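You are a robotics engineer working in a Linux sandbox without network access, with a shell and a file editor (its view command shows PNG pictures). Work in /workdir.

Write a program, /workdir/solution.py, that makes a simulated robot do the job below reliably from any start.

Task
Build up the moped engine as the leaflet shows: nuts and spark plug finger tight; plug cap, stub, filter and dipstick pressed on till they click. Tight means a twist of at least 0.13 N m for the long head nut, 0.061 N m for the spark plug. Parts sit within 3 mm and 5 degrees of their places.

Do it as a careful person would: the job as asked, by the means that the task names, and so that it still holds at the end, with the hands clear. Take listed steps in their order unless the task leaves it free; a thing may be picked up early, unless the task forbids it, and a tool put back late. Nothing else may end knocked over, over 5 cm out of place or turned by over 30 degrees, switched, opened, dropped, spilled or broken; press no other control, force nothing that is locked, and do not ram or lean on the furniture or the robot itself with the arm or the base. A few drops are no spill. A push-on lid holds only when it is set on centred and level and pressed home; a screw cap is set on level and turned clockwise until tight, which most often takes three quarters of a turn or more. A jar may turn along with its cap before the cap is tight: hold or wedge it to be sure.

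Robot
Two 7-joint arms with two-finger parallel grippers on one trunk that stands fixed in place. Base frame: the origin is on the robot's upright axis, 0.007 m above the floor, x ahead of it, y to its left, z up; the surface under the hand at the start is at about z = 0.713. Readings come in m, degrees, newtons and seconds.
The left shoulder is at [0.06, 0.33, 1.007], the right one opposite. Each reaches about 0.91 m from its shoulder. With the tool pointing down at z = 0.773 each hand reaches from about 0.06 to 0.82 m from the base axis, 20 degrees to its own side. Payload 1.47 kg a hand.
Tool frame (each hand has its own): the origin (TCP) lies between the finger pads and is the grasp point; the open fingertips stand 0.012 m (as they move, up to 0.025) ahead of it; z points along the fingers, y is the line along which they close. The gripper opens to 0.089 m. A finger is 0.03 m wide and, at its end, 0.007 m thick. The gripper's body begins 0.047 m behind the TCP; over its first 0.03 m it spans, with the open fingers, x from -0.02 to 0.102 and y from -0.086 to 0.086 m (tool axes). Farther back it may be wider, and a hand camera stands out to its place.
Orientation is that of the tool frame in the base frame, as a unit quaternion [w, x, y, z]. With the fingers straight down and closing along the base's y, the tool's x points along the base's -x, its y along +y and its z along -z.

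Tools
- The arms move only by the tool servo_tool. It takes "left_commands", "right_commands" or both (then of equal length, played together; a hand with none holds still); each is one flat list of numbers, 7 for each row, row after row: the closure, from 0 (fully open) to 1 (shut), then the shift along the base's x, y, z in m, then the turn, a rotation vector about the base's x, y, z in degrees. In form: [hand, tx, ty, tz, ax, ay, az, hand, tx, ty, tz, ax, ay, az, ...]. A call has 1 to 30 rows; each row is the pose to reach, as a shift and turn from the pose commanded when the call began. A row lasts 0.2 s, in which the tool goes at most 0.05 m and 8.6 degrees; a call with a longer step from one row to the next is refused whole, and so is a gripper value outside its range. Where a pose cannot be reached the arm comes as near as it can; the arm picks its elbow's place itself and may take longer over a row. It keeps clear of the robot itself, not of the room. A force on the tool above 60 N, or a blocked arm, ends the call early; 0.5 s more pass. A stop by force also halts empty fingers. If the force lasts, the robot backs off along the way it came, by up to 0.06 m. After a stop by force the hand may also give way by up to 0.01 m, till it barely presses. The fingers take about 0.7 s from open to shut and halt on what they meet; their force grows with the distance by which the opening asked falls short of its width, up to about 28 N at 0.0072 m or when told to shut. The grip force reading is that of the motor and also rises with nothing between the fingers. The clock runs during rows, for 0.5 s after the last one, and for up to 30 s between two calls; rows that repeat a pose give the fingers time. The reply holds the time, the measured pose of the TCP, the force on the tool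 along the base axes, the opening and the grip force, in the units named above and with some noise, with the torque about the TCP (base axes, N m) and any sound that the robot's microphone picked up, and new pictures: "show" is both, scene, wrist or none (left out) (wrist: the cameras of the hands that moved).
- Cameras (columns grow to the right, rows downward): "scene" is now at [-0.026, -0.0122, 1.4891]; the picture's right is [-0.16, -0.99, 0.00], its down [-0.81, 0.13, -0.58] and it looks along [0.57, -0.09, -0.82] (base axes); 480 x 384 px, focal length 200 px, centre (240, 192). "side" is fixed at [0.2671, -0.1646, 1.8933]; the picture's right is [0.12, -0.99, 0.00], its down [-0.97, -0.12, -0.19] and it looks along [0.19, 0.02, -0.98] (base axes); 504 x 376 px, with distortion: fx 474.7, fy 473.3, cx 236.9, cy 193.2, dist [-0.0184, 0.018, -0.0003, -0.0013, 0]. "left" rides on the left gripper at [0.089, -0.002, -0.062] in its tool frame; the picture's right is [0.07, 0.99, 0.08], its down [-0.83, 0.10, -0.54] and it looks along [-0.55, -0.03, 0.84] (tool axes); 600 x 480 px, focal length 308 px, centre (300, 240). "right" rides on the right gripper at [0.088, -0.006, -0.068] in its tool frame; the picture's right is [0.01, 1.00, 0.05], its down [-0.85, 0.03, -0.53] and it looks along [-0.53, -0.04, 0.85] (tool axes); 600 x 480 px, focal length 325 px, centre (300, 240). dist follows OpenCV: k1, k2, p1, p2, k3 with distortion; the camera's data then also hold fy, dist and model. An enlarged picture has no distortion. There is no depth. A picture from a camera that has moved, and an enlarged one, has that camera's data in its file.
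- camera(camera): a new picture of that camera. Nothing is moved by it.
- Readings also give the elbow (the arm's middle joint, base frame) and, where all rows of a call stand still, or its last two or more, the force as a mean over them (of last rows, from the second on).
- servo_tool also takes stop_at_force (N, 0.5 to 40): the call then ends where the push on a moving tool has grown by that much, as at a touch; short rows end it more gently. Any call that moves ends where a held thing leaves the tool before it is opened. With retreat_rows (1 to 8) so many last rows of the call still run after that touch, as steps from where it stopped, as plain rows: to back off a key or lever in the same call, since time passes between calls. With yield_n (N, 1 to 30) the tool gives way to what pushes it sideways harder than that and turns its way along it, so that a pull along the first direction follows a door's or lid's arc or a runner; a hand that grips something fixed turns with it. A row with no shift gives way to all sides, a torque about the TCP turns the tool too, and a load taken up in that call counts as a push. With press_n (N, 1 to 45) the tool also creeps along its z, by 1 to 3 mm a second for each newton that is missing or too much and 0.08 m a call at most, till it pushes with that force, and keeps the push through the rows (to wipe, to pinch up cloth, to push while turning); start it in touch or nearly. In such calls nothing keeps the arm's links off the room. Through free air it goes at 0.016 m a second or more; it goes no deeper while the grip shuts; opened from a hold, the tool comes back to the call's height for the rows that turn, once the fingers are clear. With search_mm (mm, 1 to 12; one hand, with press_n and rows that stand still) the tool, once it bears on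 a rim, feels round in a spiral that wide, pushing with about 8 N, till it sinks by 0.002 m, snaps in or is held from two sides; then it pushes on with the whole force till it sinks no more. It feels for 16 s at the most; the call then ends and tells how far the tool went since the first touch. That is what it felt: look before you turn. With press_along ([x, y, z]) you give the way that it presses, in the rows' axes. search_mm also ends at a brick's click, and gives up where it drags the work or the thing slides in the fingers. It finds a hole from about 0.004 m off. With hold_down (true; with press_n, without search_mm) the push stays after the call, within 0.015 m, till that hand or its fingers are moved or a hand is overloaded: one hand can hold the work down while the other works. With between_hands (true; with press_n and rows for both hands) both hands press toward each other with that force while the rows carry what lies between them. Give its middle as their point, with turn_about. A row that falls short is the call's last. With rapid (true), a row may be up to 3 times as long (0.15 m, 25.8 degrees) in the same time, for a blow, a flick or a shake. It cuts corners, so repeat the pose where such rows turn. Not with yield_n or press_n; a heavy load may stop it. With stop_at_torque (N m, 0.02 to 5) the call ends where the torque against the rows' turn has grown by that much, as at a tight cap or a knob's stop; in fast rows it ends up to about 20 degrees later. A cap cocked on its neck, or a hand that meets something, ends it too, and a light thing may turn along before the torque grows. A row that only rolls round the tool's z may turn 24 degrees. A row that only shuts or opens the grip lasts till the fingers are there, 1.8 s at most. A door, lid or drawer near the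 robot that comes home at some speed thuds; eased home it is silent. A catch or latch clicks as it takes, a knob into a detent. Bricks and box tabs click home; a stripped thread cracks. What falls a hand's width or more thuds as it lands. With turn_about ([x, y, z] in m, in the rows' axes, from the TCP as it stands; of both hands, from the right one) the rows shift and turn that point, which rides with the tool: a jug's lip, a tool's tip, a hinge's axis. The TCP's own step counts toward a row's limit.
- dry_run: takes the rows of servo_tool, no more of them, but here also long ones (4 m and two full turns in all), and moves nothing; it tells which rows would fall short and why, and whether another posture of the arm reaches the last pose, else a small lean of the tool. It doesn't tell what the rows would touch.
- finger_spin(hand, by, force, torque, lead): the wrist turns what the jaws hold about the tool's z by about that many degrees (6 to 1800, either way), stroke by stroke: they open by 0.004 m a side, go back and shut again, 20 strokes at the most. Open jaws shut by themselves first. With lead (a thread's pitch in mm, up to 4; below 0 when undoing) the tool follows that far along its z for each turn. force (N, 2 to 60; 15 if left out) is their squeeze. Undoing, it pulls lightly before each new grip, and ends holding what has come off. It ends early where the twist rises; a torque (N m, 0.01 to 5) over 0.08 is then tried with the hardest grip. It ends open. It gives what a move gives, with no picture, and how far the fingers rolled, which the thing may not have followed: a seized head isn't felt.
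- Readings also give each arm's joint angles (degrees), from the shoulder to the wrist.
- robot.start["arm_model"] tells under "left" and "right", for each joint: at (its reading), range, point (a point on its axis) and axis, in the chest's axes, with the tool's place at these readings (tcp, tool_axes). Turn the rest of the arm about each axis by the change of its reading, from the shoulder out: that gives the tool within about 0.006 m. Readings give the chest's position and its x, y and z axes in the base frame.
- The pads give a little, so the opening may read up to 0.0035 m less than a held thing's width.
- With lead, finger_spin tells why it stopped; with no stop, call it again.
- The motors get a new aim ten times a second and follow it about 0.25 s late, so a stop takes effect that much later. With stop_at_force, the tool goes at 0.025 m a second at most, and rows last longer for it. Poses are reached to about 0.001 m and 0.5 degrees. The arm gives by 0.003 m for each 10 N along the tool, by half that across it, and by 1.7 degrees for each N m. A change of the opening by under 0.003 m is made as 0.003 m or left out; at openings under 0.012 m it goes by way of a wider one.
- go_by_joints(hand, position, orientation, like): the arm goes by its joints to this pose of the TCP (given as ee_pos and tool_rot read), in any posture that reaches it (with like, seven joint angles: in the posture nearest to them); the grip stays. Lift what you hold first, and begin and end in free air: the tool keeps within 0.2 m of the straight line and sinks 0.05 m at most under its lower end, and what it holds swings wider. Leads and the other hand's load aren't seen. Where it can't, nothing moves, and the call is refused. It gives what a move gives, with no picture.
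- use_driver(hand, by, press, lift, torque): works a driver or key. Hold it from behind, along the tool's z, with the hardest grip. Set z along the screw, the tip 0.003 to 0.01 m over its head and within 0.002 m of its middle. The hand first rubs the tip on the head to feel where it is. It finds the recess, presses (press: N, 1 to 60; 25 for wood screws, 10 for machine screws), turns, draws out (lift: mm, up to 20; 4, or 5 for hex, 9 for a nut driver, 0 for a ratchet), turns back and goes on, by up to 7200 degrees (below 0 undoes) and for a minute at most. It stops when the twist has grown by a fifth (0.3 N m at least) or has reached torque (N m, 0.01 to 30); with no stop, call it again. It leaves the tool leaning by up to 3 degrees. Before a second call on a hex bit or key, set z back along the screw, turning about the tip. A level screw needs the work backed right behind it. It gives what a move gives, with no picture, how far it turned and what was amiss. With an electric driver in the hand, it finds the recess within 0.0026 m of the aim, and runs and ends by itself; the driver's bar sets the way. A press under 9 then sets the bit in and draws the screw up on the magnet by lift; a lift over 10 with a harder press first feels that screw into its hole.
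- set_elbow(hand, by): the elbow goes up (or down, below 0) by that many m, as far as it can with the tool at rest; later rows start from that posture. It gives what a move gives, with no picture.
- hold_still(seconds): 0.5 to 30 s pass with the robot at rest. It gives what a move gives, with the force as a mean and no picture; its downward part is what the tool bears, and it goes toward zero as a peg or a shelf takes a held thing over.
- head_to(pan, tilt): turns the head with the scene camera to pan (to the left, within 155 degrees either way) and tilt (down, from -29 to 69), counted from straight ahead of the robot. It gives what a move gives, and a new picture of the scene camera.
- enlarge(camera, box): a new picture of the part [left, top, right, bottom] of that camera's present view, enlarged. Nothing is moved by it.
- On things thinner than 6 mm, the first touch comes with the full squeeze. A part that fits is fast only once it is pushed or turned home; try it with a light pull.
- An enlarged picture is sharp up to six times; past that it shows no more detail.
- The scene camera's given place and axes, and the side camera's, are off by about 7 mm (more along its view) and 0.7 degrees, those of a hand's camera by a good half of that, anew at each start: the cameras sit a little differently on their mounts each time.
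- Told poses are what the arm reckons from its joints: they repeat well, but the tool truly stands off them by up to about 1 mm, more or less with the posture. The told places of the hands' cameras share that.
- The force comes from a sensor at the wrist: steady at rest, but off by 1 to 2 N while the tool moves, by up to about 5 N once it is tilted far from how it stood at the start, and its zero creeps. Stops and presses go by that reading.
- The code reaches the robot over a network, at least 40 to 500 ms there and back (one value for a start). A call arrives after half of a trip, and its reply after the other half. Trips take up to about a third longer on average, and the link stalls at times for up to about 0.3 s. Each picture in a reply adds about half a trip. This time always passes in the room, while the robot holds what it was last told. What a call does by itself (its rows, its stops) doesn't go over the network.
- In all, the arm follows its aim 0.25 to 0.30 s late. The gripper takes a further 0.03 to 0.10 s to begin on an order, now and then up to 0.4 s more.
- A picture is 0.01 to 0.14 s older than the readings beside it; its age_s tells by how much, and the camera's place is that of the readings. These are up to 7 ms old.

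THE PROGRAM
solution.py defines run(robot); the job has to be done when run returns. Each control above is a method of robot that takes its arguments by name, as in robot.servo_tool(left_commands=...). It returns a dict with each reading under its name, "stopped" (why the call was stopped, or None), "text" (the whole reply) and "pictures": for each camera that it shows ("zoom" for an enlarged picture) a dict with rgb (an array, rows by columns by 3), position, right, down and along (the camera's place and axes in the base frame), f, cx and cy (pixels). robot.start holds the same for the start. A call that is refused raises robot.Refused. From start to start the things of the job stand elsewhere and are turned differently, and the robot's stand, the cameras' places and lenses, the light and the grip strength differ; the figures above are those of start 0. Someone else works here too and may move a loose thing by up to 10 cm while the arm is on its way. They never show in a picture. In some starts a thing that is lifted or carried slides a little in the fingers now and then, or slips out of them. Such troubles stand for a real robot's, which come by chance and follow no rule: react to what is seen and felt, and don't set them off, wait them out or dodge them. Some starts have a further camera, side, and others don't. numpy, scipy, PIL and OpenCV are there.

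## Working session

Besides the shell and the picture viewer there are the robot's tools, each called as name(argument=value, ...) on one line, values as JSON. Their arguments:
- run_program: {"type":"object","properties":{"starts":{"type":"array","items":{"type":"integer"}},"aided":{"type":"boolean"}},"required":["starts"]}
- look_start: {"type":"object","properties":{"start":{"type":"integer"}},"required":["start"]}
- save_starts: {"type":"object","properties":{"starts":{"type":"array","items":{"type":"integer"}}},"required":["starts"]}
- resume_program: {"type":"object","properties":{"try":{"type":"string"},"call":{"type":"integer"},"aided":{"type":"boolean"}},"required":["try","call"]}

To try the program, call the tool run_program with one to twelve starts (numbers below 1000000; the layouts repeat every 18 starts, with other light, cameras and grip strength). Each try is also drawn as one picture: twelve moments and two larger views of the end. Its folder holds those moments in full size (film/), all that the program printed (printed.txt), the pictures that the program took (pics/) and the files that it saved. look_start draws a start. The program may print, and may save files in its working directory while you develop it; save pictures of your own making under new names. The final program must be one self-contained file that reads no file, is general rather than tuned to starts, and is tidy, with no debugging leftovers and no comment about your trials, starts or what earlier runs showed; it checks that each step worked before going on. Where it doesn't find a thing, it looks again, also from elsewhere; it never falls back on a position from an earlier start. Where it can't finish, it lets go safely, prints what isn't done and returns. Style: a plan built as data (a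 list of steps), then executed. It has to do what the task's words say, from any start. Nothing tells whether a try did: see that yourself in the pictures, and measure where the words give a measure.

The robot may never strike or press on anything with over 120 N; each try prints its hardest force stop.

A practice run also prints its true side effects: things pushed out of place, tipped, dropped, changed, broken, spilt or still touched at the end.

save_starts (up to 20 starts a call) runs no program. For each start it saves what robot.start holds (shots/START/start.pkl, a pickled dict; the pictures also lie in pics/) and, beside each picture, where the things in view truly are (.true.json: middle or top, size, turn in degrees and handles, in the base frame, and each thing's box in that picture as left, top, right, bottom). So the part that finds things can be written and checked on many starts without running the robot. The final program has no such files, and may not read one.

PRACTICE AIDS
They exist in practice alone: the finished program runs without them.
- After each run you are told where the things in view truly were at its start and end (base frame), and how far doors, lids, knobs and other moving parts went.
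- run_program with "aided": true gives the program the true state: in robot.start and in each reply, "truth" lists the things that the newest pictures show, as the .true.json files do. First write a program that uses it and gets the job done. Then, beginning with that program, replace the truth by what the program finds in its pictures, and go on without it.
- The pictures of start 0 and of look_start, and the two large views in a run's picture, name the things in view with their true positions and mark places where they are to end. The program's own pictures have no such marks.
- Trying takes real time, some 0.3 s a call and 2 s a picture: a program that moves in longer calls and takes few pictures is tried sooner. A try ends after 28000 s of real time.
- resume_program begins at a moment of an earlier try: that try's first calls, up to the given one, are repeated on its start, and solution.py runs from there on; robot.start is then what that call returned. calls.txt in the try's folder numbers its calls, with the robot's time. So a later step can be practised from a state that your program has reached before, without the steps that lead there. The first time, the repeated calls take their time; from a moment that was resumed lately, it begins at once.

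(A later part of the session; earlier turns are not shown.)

```bash
cd /workdir && cat src/90_job.py
```

```text
# ---------------------------------------------------------------- doing the job

def hand_pose(yaw, lean):
    """Fingers down, then leaning with the camera on the upper side if the lean is positive."""
    return turn(Z, yaw) @ turn(Y, lean) @ DOWN


def grasp_pose(point, yaw, lean, width, depth):
    """The tool pose with the point amid the pads, whose lowest corner is then that far below it."""
    slope, side = np.tan(np.radians(abs(lean))) + 1e-9, np.copysign(1, lean)
    chord = -depth * slope, min(depth / slope, 2 * HALF_FINGER * np.hypot(1, slope) - depth * slope)
    corner = point - depth * Z - side * np.mean(chord) * hand_pose(yaw, 0)[:3, 0]
    return shift(corner) @ hand_pose(yaw, lean) @ shift(side * HALF_FINGER, 0, -fingertip(width))


def raised(T, by):
    return shift(by * Z) @ T


def awkwardness(grasp, part):
    """Grows as the hand leans, both where it takes the part and where it will hold it upright."""
    return (angle(grasp[:3, 2], -part.pose[:3, 2]) ** 2 + angle(grasp[:3, 2], -Z) ** 2 / 2) / 80 ** 2


def pick_way(grasp):
    return [grasp @ shift(-by * Z) for by in (0.06, 0.025, 0.003)] + [raised(grasp, 0.004)]


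class Job:
    def __init__(self, robot):
        self.robot, self.bench = robot, Bench()
        self.arms = right, left = [Arm(robot, self.bench, name) for name in ("right", "left")]
        right.other, left.other = left, right
        self.last, self.setbacks, self.chance = right, 0, np.random.default_rng(0)

    def easiest(self, costs):
        """The index of the least cost. After a setback it is a fairly low one, so that the next try differs."""
        costs = costs + min(0.15 * self.setbacks, 0.5) * self.chance.random(np.shape(costs))
        if not np.isfinite(costs).any():
            raise Trouble("there is no room for a hand")
        return np.unravel_index(costs.argmin(), costs.shape)

    def go(self, ways, gap, but=(), extra=0):
        """Takes a hand, so far open, to the start of the easiest of the ways. Returns its arm and the way's number."""
        which, k = self.easiest([arm.costs(ways, gap, but) + extra for arm in self.arms])
        arm = self.last = self.arms[which]
        arm.other.park()
        arm.travel(*ways[k])
        arm.set_gap(gap)
        return arm, k

    # ---- finding the parts

    def overview(self):
        picture = self.robot.head_to(pan=0, tilt=52)["pictures"]["scene"]
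        return View(picture, told_pose(picture))

    def sweep(self, arm):
        """Views of the table from all round that arm's side."""
        views = []
        arm.other.park()
        arm.set_gap(FULL_GAP)
        for x, y, z, yaw, lean in SURVEY:
            options = [[shift(x, arm.side * (y - by), z) @ hand_pose(arm.side * yaw, lean)] for by in (0, 0.07, 0.14)]
            costs = arm.costs(options, FULL_GAP) + (0, 0.1, 0.2)
            if np.isfinite(costs.min()):
                arm.travel(*options[costs.argmin()])
                views.append(arm.look())
        arm.park()
        return views

    def survey(self):
        bench, views, spots = self.bench, [], []
        bench.find_table(self.overview())
        bench.unexplored = [Thing(Shape(bulk=[block(700, 1200, 0, 220)], size=MM), bench.table.pose)]
        for arm in self.arms:
            arm.park()
        overview = self.overview()
        bench.find_table(overview)
        for arm in self.arms:
            own = self.sweep(arm)
            arm.fix, seen = calibrate(own)
            for view in own:
                view.camera = view.camera @ arm.fix
            views += own
            spots += list(seen)
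        bench.find_engine(views, np.array(spots))
        bench.find_leaflet(overview, views)
        bench.find_table(overview, views)
        bench.find_kit(views)
        bench.unexplored = []

    def view_of(self, part):
        """Takes a hand to where its camera sees the part from close by."""
        poses = [shift(part.middle) @ hand_pose(yaw, lean) @ shift(-0.02, 0, -distance)
                 for distance in (0.13, 0.22) for lean in (20, 0, 40) for yaw in range(0, 360, 30)]
        points = apply(part.pose, part.shape.corners[::5])
        extra = np.repeat([0, 0.1, 0.1, 0.2, 0.3, 0.3], 12)
        for k, T in enumerate(poses):
            eye = apply(T, self.arms[0].eye)
            extra[k] += 3 * np.any([t.hides(points, eye, -MM) for t in self.bench.things(part)], 0).mean()
        arm = self.go([[T] for T in poses], 0.06, extra=extra)[0]
        return arm.look(part.middle + grid(*[part.shape.radius + 0.01] * 2))

    def inspect(self, part):
        """Looks at a part from close by and corrects its pose. Returns the view, or None if it is not there."""
        bench, view = self.bench, self.view_of(part)
        rest = round(angle(part.pose[:3, 2], Z)), (part.bottom - bench.height) / MM
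        fit = bench.recognise(part.kind, part.middle, [view], [rest], 8 * MM, bench.things(part))
        note("locate", part, fit, [view])  #D
        if fit.score > 0.45:
            part.pose = fit.pose
            return view

    def look_round(self, arm):
        """Whole views from above where the hand is."""
        views, place = [], np.r_[arm.tool[:2, 3], self.bench.height]
        for lean in (35, 10, -5):
            options = [[shift(place) @ hand_pose(yaw, lean) @ shift(-0.3 * Z)] for yaw in range(0, 360, 30)]
            with suppress(Trouble):
                views.append(self.go(options, FULL_GAP)[0].look())
        return views

    def locate(self, kind):
        """A loose part of that kind, and a close view of it."""
        bench = self.bench
        for look in (None, lambda: self.look_round(self.last), lambda: sum(map(self.sweep, self.arms), [])):
            if look:
                fits = bench.find(kind, look(), 1)[:2]
                print("  leads", [(round(f.score, 2), f.pose[:3, 3].round(3)) for f in fits])  #D
                leads = [Thing(bench.shape(kind), fit.pose, kind) for fit in fits if fit.score > 0.2]
                bench.parts[:0] = leads
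            else:
                leads = [part for part in bench.all_of(kind) if part not in bench.mounted][:1]
            for k, part in enumerate(leads):
                view = self.inspect(part)
                if view:
                    bench.parts = [p for p in bench.parts if p not in leads[k + 1:]]
                    return part, view
                bench.parts.remove(part)
        raise Trouble(f"no {kind.name} is to be seen")

    # ---- taking and putting

    def seat(self, step):
        return self.bench.engine.pose @ shift(np.multiply(step.seat, self.bench.size))

    def height(self, part, step):
        """How far the part is above its seat, in mm of the nominal size."""
        return (part.pose - self.seat(step))[2, 3] / self.bench.size

    def seat_way(self, step, tool):
        """The way to a tool pose that holds the part in its seat; it begins where the camera sees past the part."""
        size = self.bench.size
        clear, loose = (step.mouth - step.seat[2]) * size, step.loose * size
        away = unit(np.maximum(tool[:3, :3] @ (-0.85, 0, -0.53), (-1, -1, 0)))
        way = [raised(tool, by) for by in (clear + 0.025, clear, (clear + loose) / 2, loose)]
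        return [shift(0.075 * away) @ way[0], *way] if step.hold.width > 40 else way

    def grasps(self, part, hold):
        """Families of tool poses that grip the part where it rests; those of one family hold it alike."""
        size, axis = self.bench.size, part.pose[:3, 2]
        if abs(axis[2]) < 0.7:
            families = [[heading(axis)], [heading(axis) + 180]]
        else:
            families = [heading(part.pose[:, 0]) + np.arange(0, 360, part.kind.period or 15)]
        floor = self.bench.height if part.kind.period == 180 else part.bottom
        for yaws, z, lean in itertools.product(families, hold.heights, (0, 10, 20, 30, 42, 54, -10, -20, -30)):
            if abs(lean) <= hold.lean:
                point = apply(part.pose, z * size * Z)
                depth = min(hold.depth * size, point[2] - floor - 0.5 * MM)
                yield [grasp_pose(point, yaw + hold.skew, lean, hold.width * size, depth) for yaw in yaws]

    def choose(self, part, hold, places, way, extra):
        """The easiest way to take the part to one of the places: its cost, the arm, the grasp and the place."""
        gap, families = hold.width * self.bench.size + OPENING, list(self.grasps(part, hold))
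        options = [(np.finfo(float).max, None, None, None)]
        for arm in self.arms:
            picks = arm.costs([pick_way(g) for family in families for g in family], gap, [part])
            for family, pick in zip(families, picks.reshape(len(families), -1)):
                if np.isfinite(pick.min()):
                    grasp = family[self.easiest(pick)[0]]
                    put = arm.costs([way(tool) for tool in places @ inv(part.pose) @ grasp], gap, [part])
                    options.append((extra(grasp) + pick.min() + put.min(), arm, grasp, places[put.argmin()]))
        return options[self.easiest([option[0] for option in options])[0]]

    def pick(self, arm, part, grasp, hold, view):
        bench, width = self.bench, hold.width * self.bench.size
        self.last = arm
        arm.other.park()
        arm.set_gap(width + OPENING)
        arm.travel(*pick_way(grasp))
        views = [view, arm.look(part.middle + grid(*[part.shape.radius + 0.005] * 2))]
        fit = refine(part.shape, part.pose, views, (3, 3, 1, 0, 0, 5), screens=bench.things(part))
        note("hover", part, fit, views)  #D
        if likeness(part.shape, fit.pose, views[1:], bench.things(part)) < 0.35:
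            raise Trouble(f"the {part.kind.name} has been moved")
        grasp, part.pose = fit.pose @ inv(part.pose) @ grasp, fit.pose
        arm.move(grasp @ shift(-0.03 * Z))
        if not arm.feel(raised(grasp, 3 * MM)):
            reach = (fingertip(width + OPENING) - fingertip(width)) * grasp[2, 2]
            low = Thing(finger_shape(width), grasp).bottom - part.bottom
            if arm.feel(raised(grasp, -reach - 3 * MM if 0 < low < MM else 0), 3, 0.008):
                arm.move(raised(arm.tool, reach + 0.5 * MM))
            arm.set_gap(0)
            print("  gripped", round(arm.gap / bench.size, 1), ((arm.tool - grasp)[:3, 3] / MM).round(1))  #D
            if (3 * MM if hold.skew else width - 4 * MM) < arm.gap < width + 4 * MM:
                self.rest = part.pose
                arm.take(part)
                arm.grip[1, 3] -= apply(arm.grip, hold.heights[0] * bench.size * Z)[1]
                on_engine = part.bottom > bench.height + 0.05
                if not arm.feel(raised(arm.tool, 0.03 + on_engine * max(bench.engine.top - part.bottom, 0)), 20):
                    return
            arm.held = None
            arm.set_gap(width + OPENING)
        arm.move(grasp @ shift(-0.06 * Z))
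        raise Trouble(f"the fingers did not get the {part.kind.name}")

    def measure_grip(self, arm):
        """Sees how the part sits in the fingers, and tells whether it has slid."""
        part, axes = arm.held, arm.tool[:3, :3]
        view = arm.look(part.middle + grid(*[0.7 * part.shape.radius + 5 * MM] * 2, (X, Y, Z)))
        screens, pads = self.bench.things(part), apply(arm.tool, (fingertip(arm.gap) - 5 * MM) * Z)
        poses = [about(pads, turn(axes[:, 1], by)) @ part.pose for by in range(-21, 22, 3)]
        slid = search(part.shape, poses, grid(10 * MM, 0.8 * MM, axes.T[::2]), [view], 0.4 * MM, screens, 200)[0]
        kept, slid = (refine(part.shape, T, [view], (1, 0.3, 1, 1, 3, 1), 1.5 * MM, screens, axes)
                      for T in (part.pose, slid.pose))
        fit = slid if slid.score > kept.score + 0.04 else kept
        note("grip", part, fit, [view], arm.tool)  #D
        if fit.score < 0.35:
            return False
        moved = norm(apply(fit.pose - part.pose, part.shape.corners), axis=1).max()
        arm.grip, part.pose = inv(arm.tool) @ fit.pose, fit.pose
        return moved > 2.5 * MM

    def put_down(self, arm, places):
        """Sets the held part down at the easiest of the places."""
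        part = arm.held
        self.measure_grip(arm)
        ways = [pick_way(raised(place, by) @ inv(arm.grip)) for by in (2 * MM, 10 * MM) for place in places]
        k, = self.easiest(arm.costs(ways, arm.gap + OPENING, [part]) + np.repeat([0, 1], len(places)))
        place = places[k % len(places)]
        arm.travel(raised(ways[k][-1], 0.04), ways[k][-1])
        self.measure_grip(arm)
        arm.feel(raised(place, -5 * MM) @ inv(arm.grip), speed=0.015)
        arm.release()
        part.pose = place
        arm.move(raised(arm.tool, 0.05), 0.08)

    def makeshift_holds(self, part, hold):
        """Holds at the part's middle, from all sides, that will do to get it out of a corner."""
        for skew in (0, 90, 30, -30, 60, -60):
            hold = hold._replace(heights=[part.shape.middle[2] / self.bench.size], lean=55, skew=skew)
            closing = next(self.grasps(part, hold))[0][:3, 1]
            width = np.ptp(apply(part.pose, part.shape.corners) @ closing)
            if width + OPENING < FULL_GAP:
                yield hold._replace(width=width / self.bench.size)

    def set_aside(self, part, step, seats, view):
        """Moves a part that lies awkwardly to a place from which it is easy to take it to its seat."""
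        gap, places = step.hold.width * self.bench.size + OPENING, self.bench.free_places(part, part.pose)
        grasps = [family[0] for family in self.grasps(part, step.hold)]
        handy = inv(part.pose) @ min(grasps, key=lambda grasp: awkwardness(grasp, part))
        onward = np.min([arm.costs([pick_way(T) for T in places @ handy], gap, [part])
                         + arm.costs([self.seat_way(step, T) for T in seats @ handy], gap, [part]).min()
                         for arm in self.arms], 0)
        places = places[np.argsort(onward)[:12]]
        for hold in (step.hold, *self.makeshift_holds(part, step.hold)):
            cost, arm, grasp, _ = self.choose(part, hold, places, pick_way, lambda g: angle(g[:3, 2], -Z) / 200)
            if arm:
                print("  aside", np.sort(onward)[0].round(2), hold.skew, round(cost, 2), arm.name, round(angle(grasp[:3, 2], -Z)))  #D
                self.pick(arm, part, grasp, hold, view)
                return self.put_down(arm, places)
        raise Trouble(f"there is no room to grip the {part.kind.name}")

    def insert(self, arm, step, turned):
        """Brings the held part over its seat, feels it onto what guides it, slides it down and lets go."""
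        bench, part = self.bench, arm.held
        clear = step.mouth - step.seat[2]

        def tool(height=0):
            return raised(self.seat(step) @ turned @ inv(arm.grip), height * bench.size)

        def report(tag):  #D
            print("  " + tag, ((part.pose - self.seat(step))[:3, 3] / bench.size).round(1))  #D
        def lower():
            heights = np.arange(step.loose, -4, -0.5)
            hand = np.r_[arm.hand(arm.gap), arm.hand(arm.gap + OPENING)]
            free = bench.crowding(carried(np.array([tool(h) for h in heights]), hand), [part]).max(1) < 0.85
            lowest = heights[max(np.cumprod(free).sum() - 1, 0)]
            arm.move(tool(clear + 20))
            touched = arm.feel(tool(clear + 3)) or arm.feel(tool(lowest), speed=0.012)
            report(f"low {lowest} felt")  #D
            if self.measure_grip(arm) and self.height(part, step) > clear - 15:
                return False
            if touched and clear - 4 < self.height(part, step) < clear + 3.5:
                arm.bear_down(8, 2, search_mm=3)
                report("searched")  #D
            elif touched and step.loose < self.height(part, step) < clear:
                arm.bear_down(8, 8, yield_n=2)
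                report("pushed")  #D
            astray = norm((part.pose - self.seat(step))[:2, 3])
            return self.height(part, step) < clear - 3 and astray < 4 * MM

        arm.travel(*self.seat_way(step, tool()))
        for attempt in range(4):
            self.measure_grip(arm)
            bench.sight_engine(arm.look(apply(self.seat(step), grid(0.05, 0.05) + clear * bench.size * Z)), arm.name)
            with suppress(Slipped):
                if not lower():
                    arm.move(raised(arm.tool, (clear + 20 - self.height(part, step)) * bench.size), 0.04)
                    arm.move(self.seat_way(step, tool())[0])
                    continue
            arm.release()
            arm.move(raised(arm.tool, (clear + 30 - self.height(part, step)) * bench.size), 0.08)
            return
        raise Trouble(f"the {part.kind.name} does not go on")

    def bring(self, step):
        """Finds the part and leaves it on what guides it to its seat."""
        turns = np.array([turn(Z, by) for by in range(0, 360, 180 if step.kind.period == 180 else 15)])
        seats = self.seat(step) @ turns
        for tolerable in (1.3, 2, 3):
            part, view = self.locate(step.kind)
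            cost, arm, grasp, seat = self.choose(part, step.hold, seats, lambda tool: self.seat_way(step, tool),
                                                 lambda g: 1.5 * awkwardness(g, part))
            print("  plan", arm and (round(cost, 2), arm.name, round(angle(grasp[:3, 2], -Z)), round(angle(grasp[:3, 2], -part.pose[:3, 2]))))  #D
            if cost < tolerable:
                self.pick(arm, part, grasp, step.hold, view)
                self.insert(arm, step, inv(self.seat(step)) @ seat)
                return part
            self.set_aside(part, step, seats, view)
        raise Trouble(f"the {step.kind.name} cannot be taken to its seat")

    # ---- fastening

    def find_on_seat(self, arm, part, step):
        """Sees where on the way down to its seat the part is."""
        bench = self.bench
        view = arm.look(apply(self.seat(step), part.shape.middle + grid(0.05, 0.05) + step.loose / 3 * bench.size * Z))
        bench.sight_engine(view, arm.name)
        seat, screens = self.seat(step), bench.things(part)
        poses = [seat @ turn(Z, by) for by in (range(0, 60, 6) if part.kind.period == 60 else [0])]
        heights = np.arange(-5, step.mouth - step.seat[2], 0.5)[:, None] * bench.size * Z
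        fit = search(part.shape, poses, heights, [view], 0.6 * MM, screens, 200)[0]
        fit = refine(part.shape, fit.pose, [view], (0.1, 0.1, 2, 0.5, 0.5, 3), 1.5 * MM, screens)
        note("after", Thing(part.shape, seat, part.kind), fit, [view], screens=screens)  #D
        if fit.score < 0.27:
            raise Trouble(f"the {part.kind.name} is not on its seat")
        part.pose = fit.pose

    def come_over(self, part, step, height, gap):
        """Takes a hand upright over the part. Returns the arm, and the pose with its fingertips at that height."""
        def tool(yaw):
            tips = (self.height(part, step) + height) * self.bench.size + fingertip(gap)
            return shift(apply(self.seat(step), tips * Z)) @ hand_pose(yaw, 0)

        yaws = range(0, 360, 30)
        arm, k = self.go([[raised(tool(yaw), by) for by in (0.04, 0.004)] for yaw in yaws], gap, [part])
        self.find_on_seat(arm, part, step)
        return arm, tool(yaws[k])

    def slide(self, part, step):
        size, gaps = self.bench.size, np.tile(step.fasten.gaps, 2) * self.bench.size

        def way(k):
            down = (self.seat(step) @ shift(1.5 * size * Z) @ hand_pose(90 * k, 90)
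                    @ shift(HALF_FINGER, 0, 14 * MM - fingertip(gaps[k])))
            return [raised(down, 0.055) @ shift(-0.06 * Z), *(raised(down, by) for by in (0.055, 0.025, 0.002))]

        arm, k = self.go([way(k) for k in range(4)], 0.066, [part])
        self.bench.sight_engine(arm.look(), arm.name)
        if not arm.feel(way(k)[1]):
            self.bench.sight_engine(arm.look(), arm.name)
            arm.set_gap(gaps[k])
            arm.feel(raised(way(k)[-1], -0.012), 20)
            arm.bear_down(15, 10, yield_n=2)
            print("  slid", ((arm.tool - way(k)[-1])[:3, 3] / MM + 2 * Z).round(1))  #D
            arm.feel(raised(arm.tool, 0.008), 20)
            arm.set_gap(0.066)
            arm.move(way(k)[1], 0.06)
        arm.move(way(k)[0], 0.06)

    def screw(self, part, step):
        arm, tool = self.come_over(part, step, step.fasten.height, step.hold.width * self.bench.size + OPENING)
        arm.move(raised(tool, 0.025))
        stopped = "in the way" if arm.feel(tool) else ""
        for _ in range(4):
            stopped = stopped or arm.call("finger_spin", hand=arm.name, by=1800, lead=step.fasten.pitch,
                                          torque=step.fasten.torque)
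        print("  spun", ((arm.tool - tool)[:3, 3] / MM).round(1))  #D
        arm.set_gap(step.hold.width * self.bench.size + OPENING)
        arm.move(raised(arm.tool, 0.045), 0.08)
        if "torque asked for" not in stopped:
            raise Trouble(f"the {part.kind.name} is not tight")

    def press(self, part, step):
        arm, tool = self.come_over(part, step, step.fasten.height, 0)
        arm.clicks = 0
        arm.move(raised(tool, 0.012))
        arm.feel(raised(tool, -0.015), speed=0.012)
        print("  touched", ((arm.tool - tool)[:3, 3] / MM).round(1))  #D
        for force in (12, 24, 36, 48):
            if not arm.clicks:
                arm.bear_down(force, 8, yield_n=2)
                print("  pressed", force, ((arm.tool - tool)[:3, 3] / MM).round(1), arm.force.round())  #D
        clicked = arm.clicks
        arm.move(raised(arm.tool, 0.04), 0.08)
        arm.move(raised(tool, 0.04))
        if not clicked and not self.holds_fast(part, step):
            raise Trouble(f"the {part.kind.name} has not clicked")

    def holds_fast(self, part, step):
        """Tries a part with a light pull."""
        gap = step.hold.width * self.bench.size + OPENING
        arm, tool = self.come_over(part, step, step.hold.heights[0] - step.hold.depth, gap)
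        arm.feel(tool)
        arm.set_gap(0)
        fast = arm.feel(raised(tool, 5 * MM), 2, 0.004)
        print("  pulled", fast, ((arm.tool - tool)[:3, 3] / MM).round(1))  #D
        fast = fast and (arm.tool - tool)[2, 3] < 1.5 * MM
        arm.set_gap(gap)
        arm.move(raised(tool, 0.05), 0.08)
        return fast

    def finish(self, part, step):
        """Fastens the part as its step asks, and makes sure that it is home."""
        for tries_left in (2, 1, 0):
            try:
                if step.fasten:
                    {Slide: self.slide, Screw: self.screw, Press: self.press}[type(step.fasten)](part, step)
                elif tries_left < 2:
                    self.view_of(part)
                self.find_on_seat(self.last, part, step)
                if abs(self.height(part, step)) > 2.7:
                    raise Trouble(f"the {part.kind.name} is not home")
                part.pose = shift(self.seat(step)[:3, 3]) @ turn(Z, heading(part.pose[:, 0]))
                return self.bench.mounted.append(part)
            except Trouble as trouble:
                if not tries_left:
                    raise
                self.setback(trouble)

    # ---- the steps

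    def setback(self, trouble):
        print(f"Trying again: {trouble}.")
        self.setbacks += 1

    def let_go(self):
        """Sets down what a hand may hold: on the bare table if it gets there, else on what is below it."""
        for arm in self.arms:
            if arm.held:
                with suppress(Trouble):
                    self.put_down(arm, self.bench.free_places(arm.held, self.rest))
            if arm.held:
                with suppress(Trouble):
                    above = arm.tool
                    arm.feel(raised(above, self.bench.height - arm.held.bottom))
                    arm.release()
                    arm.move(above)

    def do(self, step):
        self.setbacks = 0
        while self.setbacks < 10:
            try:
                return self.finish(self.bring(step), step)
            except Trouble as trouble:
                self.setback(trouble)
                self.let_go()
        raise Trouble(f"the {step.kind.name} could not be fitted")


def run(robot):
    job, steps = Job(robot), list(PLAN)
    try:
        job.survey()
        while steps:
            job.do(steps[0])
            steps.pop(0)
        print("The engine is built up.")
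    except Trouble as trouble:
        print(f"Stopped: {trouble}. Not done: {', '.join(step.kind.name for step in steps)}.")
    for arm in (job.last, job.last.other):
        with suppress(Trouble):
            arm.park()
```

```bash
cd /workdir && cat src/70_arm.py src/80_plan.py
```

```text
# ---------------------------------------------------------------- moving an arm

OPENING = 9 * MM
LET_SLIP = "left the tool"


class Slipped(Trouble):
    """What the hand held has left it."""


class Refusal(Trouble):
    """The robot would not do as it was asked."""


def between(A, B, share):
    """The pose that far along the straight way from A to B."""
    change = Rotation.from_rotvec(share * turn_between(A, B), degrees=True).as_matrix()
    return pose(change @ A[:3, :3], A[:3, 3] + share * (B - A)[:3, 3])


def closure(gap):
    return float(np.clip(1 - gap / FULL_GAP, 0, 1))


class Arm:
    """One arm with its hand and camera: what it last read, and the ways to move it."""

    def __init__(self, robot, bench, name):
        self.robot, self.bench, self.name, self.side = robot, bench, name, 1 if name == "left" else -1
        start = robot.start
        self.chain = Chain(start["arm_model"][name], pose(np.transpose(start["chest axes"]), start["chest position"]))
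        self.clicks = 0
        self.read(start)
        self.lens = start["pictures"][name]
        self.mounts, self.fix = [inv(self.tool) @ told_pose(self.lens)], np.eye(4)
        self.eye = tuple(self.mounts[0][:3, 3])
        self.aim, self.closure = self.tool, closure(self.gap)
        self.held = self.grip = self.held_width = self.other = None

    def read(self, reply):
        self.joints, self.force, self.torque, self.gap, (w, x, y, z), position = (
            np.array(reply[f"{self.name}_{key}"])[()]
            for key in ("joint angles", "wrist_force", "torque", "finger_gap", "tool_rot", "ee_pos"))
        self.force = np.array(reply.get(f"{self.name}_mean force", self.force))
        self.tool = pose(Rotation.from_quat([x, y, z, w]).as_matrix(), position)
        self.clicks += any(sound in str(reply.get("heard")) for sound in ("click", "snap"))

    def call(self, control, aim=None, **arguments):
        """Runs a control and tells why it stopped early, if it did. Keeps track of the aim and of what is held."""
        try:
            reply = getattr(self.robot, control)(**arguments)
        except self.robot.Refused as refusal:
            raise Refusal(f"the {self.name} arm refused: {refusal}")
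        self.read(reply)
        stopped = reply["stopped"] or ""
        if LET_SLIP in stopped:
            self.read(self.robot.hold_still(seconds=0.5))
        arrived = aim is not None and not stopped and norm((aim - self.tool)[:3, 3]) < 2 * MM
        self.aim = between(aim, self.tool, 0.4) if arrived else self.tool
        if self.held:
            self.held.pose = self.tool @ self.grip
            if self.gap < self.held_width - 5 * MM:
                part, self.held = self.held, None
                raise Slipped(f"the {part.kind.name} slipped out")
        return stopped

    # ---- looking

    @property
    def mount(self):
        """The camera's told pose in the tool frame."""
        mounts = np.array(self.mounts)
        return pose(Rotation.from_matrix(mounts[:, :3, :3]).mean().as_matrix(), mounts[:, :3, 3].mean(0))

    def look(self, points=None):
        """A view from where the hand is: the whole picture, or as much of it as shows the points."""
        if points is None:
            picture = self.robot.camera(camera=self.name)["pictures"][self.name]
        else:
            whole = View(self.lens, self.tool @ self.mount @ self.fix)
            pixels = whole.project(points)
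            half = whole.size * np.clip((np.ptp(pixels, axis=0) / whole.size).max(), 0.2, 1) / 2
            middle = ((pixels.min(0) + pixels.max(0)) / 2).clip(half, whole.size - half)
            box = np.r_[middle - half, middle + half].round(2).tolist()
            picture = self.robot.enlarge(camera=self.name, box=box)["pictures"]["zoom"]
        self.mounts.append(inv(self.tool) @ told_pose(picture))
        self.tool = told_pose(picture) @ inv(self.mount)
        return View(picture, told_pose(picture) @ self.fix, [Thing(finger_shape(self.gap), self.tool)])

    # ---- room to move

    def hand(self, gap, part=None, grip=None):
        """The hand, with a part in it, as balls in the tool frame."""
        group = hand_balls(round(gap, 4), self.eye)
        if part is None:
            return group
        load = balls(part.shape.corners.min(0) / MM, part.shape.corners.max(0) / MM + 8 * Z, 4)
        return np.r_[group, carried(grip[None], load)[0]]

    def link_crowding(self, joints):
        """How near the arm's links come to the room and to the other arm, for each link in each posture."""
        links, other = self.chain.links(joints), self.other
        others = np.r_[other.chain.links(other.joints[None])[0, :, :4], [[*apply(other.tool, -0.07 * Z), 0.11]]]
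        gaps = norm(links[:, :, None, :3] - others[:, :3], axis=3) - others[:, 3] - links[:, :, None, 3]
        return np.maximum(self.bench.crowding(links, [self.held]), 1 - gaps.min(2) / 0.15)

    def postures(self, ways):
        """For each way, a list of tool poses, the easiest joint angles to begin it in, and how hard it is then."""
        ways = np.array(ways)
        index, first = self.chain.postures(ways[:, 0])
        joints, hardness = first, np.zeros(len(index))
        for k in range(ways.shape[1] if len(index) else 0):
            joints, reached = self.chain.solve(ways[index, k], joints)
            hardness = np.max([hardness, self.chain.strain(joints), self.link_crowding(joints).max(1), ~reached], 0)
        cost = np.where(hardness < 0.8, hardness ** 2, np.inf)
        cost += abs(first[:, 2]) / 500 + abs(first[:, 4]) / 1000 + abs(first - self.joints).max(1, initial=0) / 1500
        chosen, costs = np.zeros((len(ways), 7)), np.full(len(ways), np.inf)
        order = np.argsort(-cost)
        chosen[index[order]], costs[index[order]] = first[order], cost[order]
        return chosen, costs

    def costs(self, ways, gap, but=()):
        """How awkward each of the ways is for the hand, so far open, and for the arm; infinite if impossible."""
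        ways, hand = np.array(ways), self.hand(gap)
        costs, live = np.zeros(len(ways)), np.arange(len(ways))
        for poses in ways.transpose(1, 0, 2, 3)[::-1]:
            costs[live] = np.maximum(costs[live], self.bench.crowding(carried(poses[live], hand), but).max(1))
            live = live[costs[live] < 0.85]
        total = np.full(len(ways), np.inf)
        if len(live):
            total[live] = costs[live] ** 2 + self.postures(ways[live])[1]
        return total

    def lifted(self, joints):
        """Postures with the hand higher than in this one, and nearer to the shoulder where it has to be."""
        T = self.chain.forward(joints[None])[0][0]
        inward = unit((self.chain.shoulder - T[:3, 3]) * (1, 1, 0))
        found = []
        for rise in (0.06, 0.16, max(0.22, self.bench.height + 0.4 - T[2, 3])):
            targets = np.array([shift(rise * Z + by * inward) @ T for by in (0, 0.04, 0.1, 0.18, -0.08)])
            options, reached = self.chain.solve(targets, np.tile(joints, (len(targets), 1)), swivel=0)
            found += list(options[reached & (self.chain.strain(options) < 0.75)][:1])
        return found

    def route(self, goal):
        """Postures that lead to the goal through free air."""
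        hand = self.hand(self.gap, self.held, self.grip).copy()
        hand[:, 4] = 50 * MM

        def crowding(joints):
            poses = self.chain.forward(joints)[0]
            return np.c_[self.link_crowding(joints), self.bench.crowding(carried(poses, hand), [self.held]).max(1)]

        allowed = np.maximum(crowding(np.array([self.joints, goal])).max(0) + 0.02, 0.5)
        near, far = self.lifted(self.joints), self.lifted(goal)
        nodes = [self.joints, goal, *near, *far]
        for one, other in itertools.permutations(near[-1:] + far[-1:], 2):
            nodes += [np.r_[one[:4], other[4:]], np.r_[other[0], one[1:]]]
        for end, swing in itertools.product((self.joints, goal), (self.joints[0], goal[0], 25, 50)):
            nodes.append(np.r_[swing, -30, 0, 115, end[4:]])
        nodes = np.array(nodes)
        lengths = abs(nodes[:, None] - nodes).max(2) + 0.2 * norm(nodes[:, None] - nodes, axis=2) + 40
        clear = set()
        while True:
            onward = dijkstra(lengths, indices=1, return_predecessors=True)[1]
            if onward[0] < 0:
                raise Trouble(f"the {self.name} arm has no free way")
            path = [0]
            while path[-1] != 1:
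                a, b = path[-1], onward[path[-1]]
                steps = np.linspace(nodes[a], nodes[b], int(lengths[a, b] / 5))
                if (a, b) not in clear and (crowding(steps) > allowed).any():
                    lengths[a, b] = lengths[b, a] = np.inf
                    break
                clear.add((a, b))
                path.append(b)
            else:
                return nodes[path[1:]]

    # ---- moves

    def swing(self, goal, splits=4):
        """Goes to a posture by the joints; in halves if that is refused or the tool would stray far on the way."""
        poses = self.chain.forward(np.linspace(self.joints, goal, 15))[0]
        places = poses[:, :3, 3]
        if (norm(places - np.linspace(places[0], places[-1], 15), axis=1).max() < 0.16
                and places[:, 2].min() > places[[0, -1], 2].min() - 0.035):
            x, y, z, w = Rotation.from_matrix(poses[-1, :3, :3]).as_quat().tolist()
            with suppress(Refusal):
                stopped = self.call("go_by_joints", poses[-1], hand=self.name, position=places[-1].tolist(),
                                    orientation=[w, x, y, z], like=goal.tolist())
                if LET_SLIP not in stopped:
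                    return self.check(stopped)
        if not splits:
            raise Trouble(f"the {self.name} arm found no way")
        self.swing((self.joints + goal) / 2, splits - 1)
        self.swing(goal, splits - 1)

    def travel(self, *way):
        """Goes through free air to the first of these poses, in a posture that suits the later ones too."""
        (goal,), (cost,) = self.postures([way])
        if np.isinf(cost):
            raise Trouble(f"the place is out of the {self.name} arm's reach")
        for joints in self.route(goal):
            self.swing(joints)

    def park(self):
        spot = shift(0.24, 0.32 * self.side, 1.15) @ turn(Z, 180) @ DOWN
        if norm(spot - self.tool) > 0.05:
            self.travel(spot)

    def check(self, stopped):
        if stopped:
            raise Trouble(f"the {self.name} arm {stopped}")

    def servo(self, poses, **options):
        rows = [[self.closure, *(T - self.aim)[:3, 3], *turn_between(self.aim, T)] for T in poses]
        options[f"{self.name}_commands"] = np.ravel(rows).round(5).tolist()
        return self.call("servo_tool", poses[-1], **options)

    def straight(self, goal, speed, **options):
        """Goes straight to a pose, and on past a stop for a lost thing if nothing has been lost."""
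        for _ in range(3):
            rows = max(norm((goal - self.aim)[:3, 3]) / (0.2 * speed), norm(turn_between(self.aim, goal)) / 7, 1)
            shares = np.linspace(0, 1, min(int(np.ceil(rows)), 30) + 1)[1:]
            stopped = self.servo([between(self.aim, goal, share) for share in shares], **options)
            if LET_SLIP not in stopped:
                break
        return stopped

    def move(self, goal, speed=0.12):
        self.check(self.straight(goal, speed))

    def feel(self, goal, force=4, speed=0.025):
        """Goes straight toward a pose, and tells whether something was in the way."""
        return bool(self.straight(goal, speed, stop_at_force=force))

    def bear_down(self, force, rows, **options):
        """Creeps downward till the hand pushes with that force."""
        self.servo([self.aim] * rows, press_n=force, press_along=[0, 0, -1], **options)

    def set_gap(self, gap):
        self.closure = closure(gap)
        self.straight(self.aim, 1)

    def take(self, part):
        self.held, self.grip, self.held_width = part, inv(self.tool) @ part.pose, self.gap

    def release(self):
        self.held = None
        self.set_gap(self.held_width + OPENING)


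# ---------------------------------------------------------------- the plan (mm in the engine's frame)

# How a part is held: at which heights, how wide it is there, how far the fingertips reach past that,
# how far the hand may lean, and how far it is turned away from gripping the part's sides (degrees).
Hold = namedtuple("Hold", "heights width depth lean skew", defaults=[0])

# A part is slid down the studs by level fingers, so far open along the engine and across it.
Slide = namedtuple("Slide", "gaps")

# A part is screwed with the fingertips at that height on it, on a thread of that pitch, up to that twist (N m).
Screw = namedtuple("Screw", "height pitch torque")

# A part is pressed on its top, which lies at that height, till it clicks.
Press = namedtuple("Press", "height")

# seat: where the part ends; mouth: the height at which it meets what it goes onto;
# loose: how far above its seat it is guided well enough to be let go; fasten: what is done to it then.
Step = namedtuple("Step", "kind hold seat mouth loose fasten", defaults=[None])

PLAN = [
    Step(BASE_GASKET, Hold([0.75], 58, 5, 30), (0, 0, DECK), STUD_TOP, 60, Slide((52, 56.5))),
    Step(BARREL, Hold([58], 60, 8, 30), (0, 0, 101.5), STUD_TOP, 2),
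    Step(HEAD_GASKET, Hold([0.75], 58, 4, 20), (0, 0, 167.5), STUD_TOP, 9),
    Step(HEAD, Hold([14], 60, 7, 30), (0, 0, 169), STUD_TOP, 2),
    *(Step(WASHER, Hold([2], 15.3, 2, 10), (*stud, 191), STUD_TOP, 12) for stud in STUDS),
    *(Step(NUT, Hold([16, 20], 15, 7, 55), (*stud, 195), STUD_TOP, 8, Screw(11, 1, 0.2)) for stud in STUDS),
    Step(PLUG, Hold([48, 54], 12, 7, 55), (0, 0, 179), 191, 7, Screw(46, 1.25, 0.12)),
    Step(CAP, Hold([18, 24], 20.4, 9, 55), (0, 0, 228), 238, 4, Press(44)),
    Step(STUB, Hold([16], 36, 4, 30), (*INTAKE, 80.4), CASE_TOP, 4, Press(29)),
    Step(DIPSTICK, Hold([40, 46], 21.2, 8, 55), (*OIL_HOLE, 60), CASE_TOP, 10, Press(49)),
    Step(FILTER, Hold([34], 43.8, 9, 30), (*INTAKE, 99.8), 109.4, 4, Press(46)),
]

# Tool poses from which the left hand surveys the table, as x, y, z, yaw and lean; the right hand mirrors them.
SURVEY = [(0.36, 0.42, 1.05, 180, 35), (0.6, 0.42, 1.05, 180, 35), (0.66, 0.12, 1.08, 180, 38),
          (0.38, 0.1, 1.05, 180, 28), (0.5, 0.2, 1.05, 100, 10), (0.45, 0.24, 1.08, 20, 5),
          (0.5, 0.22, 1.05, 260, 0), (0.58, 0.03, 1.08, 230, 20)]
```

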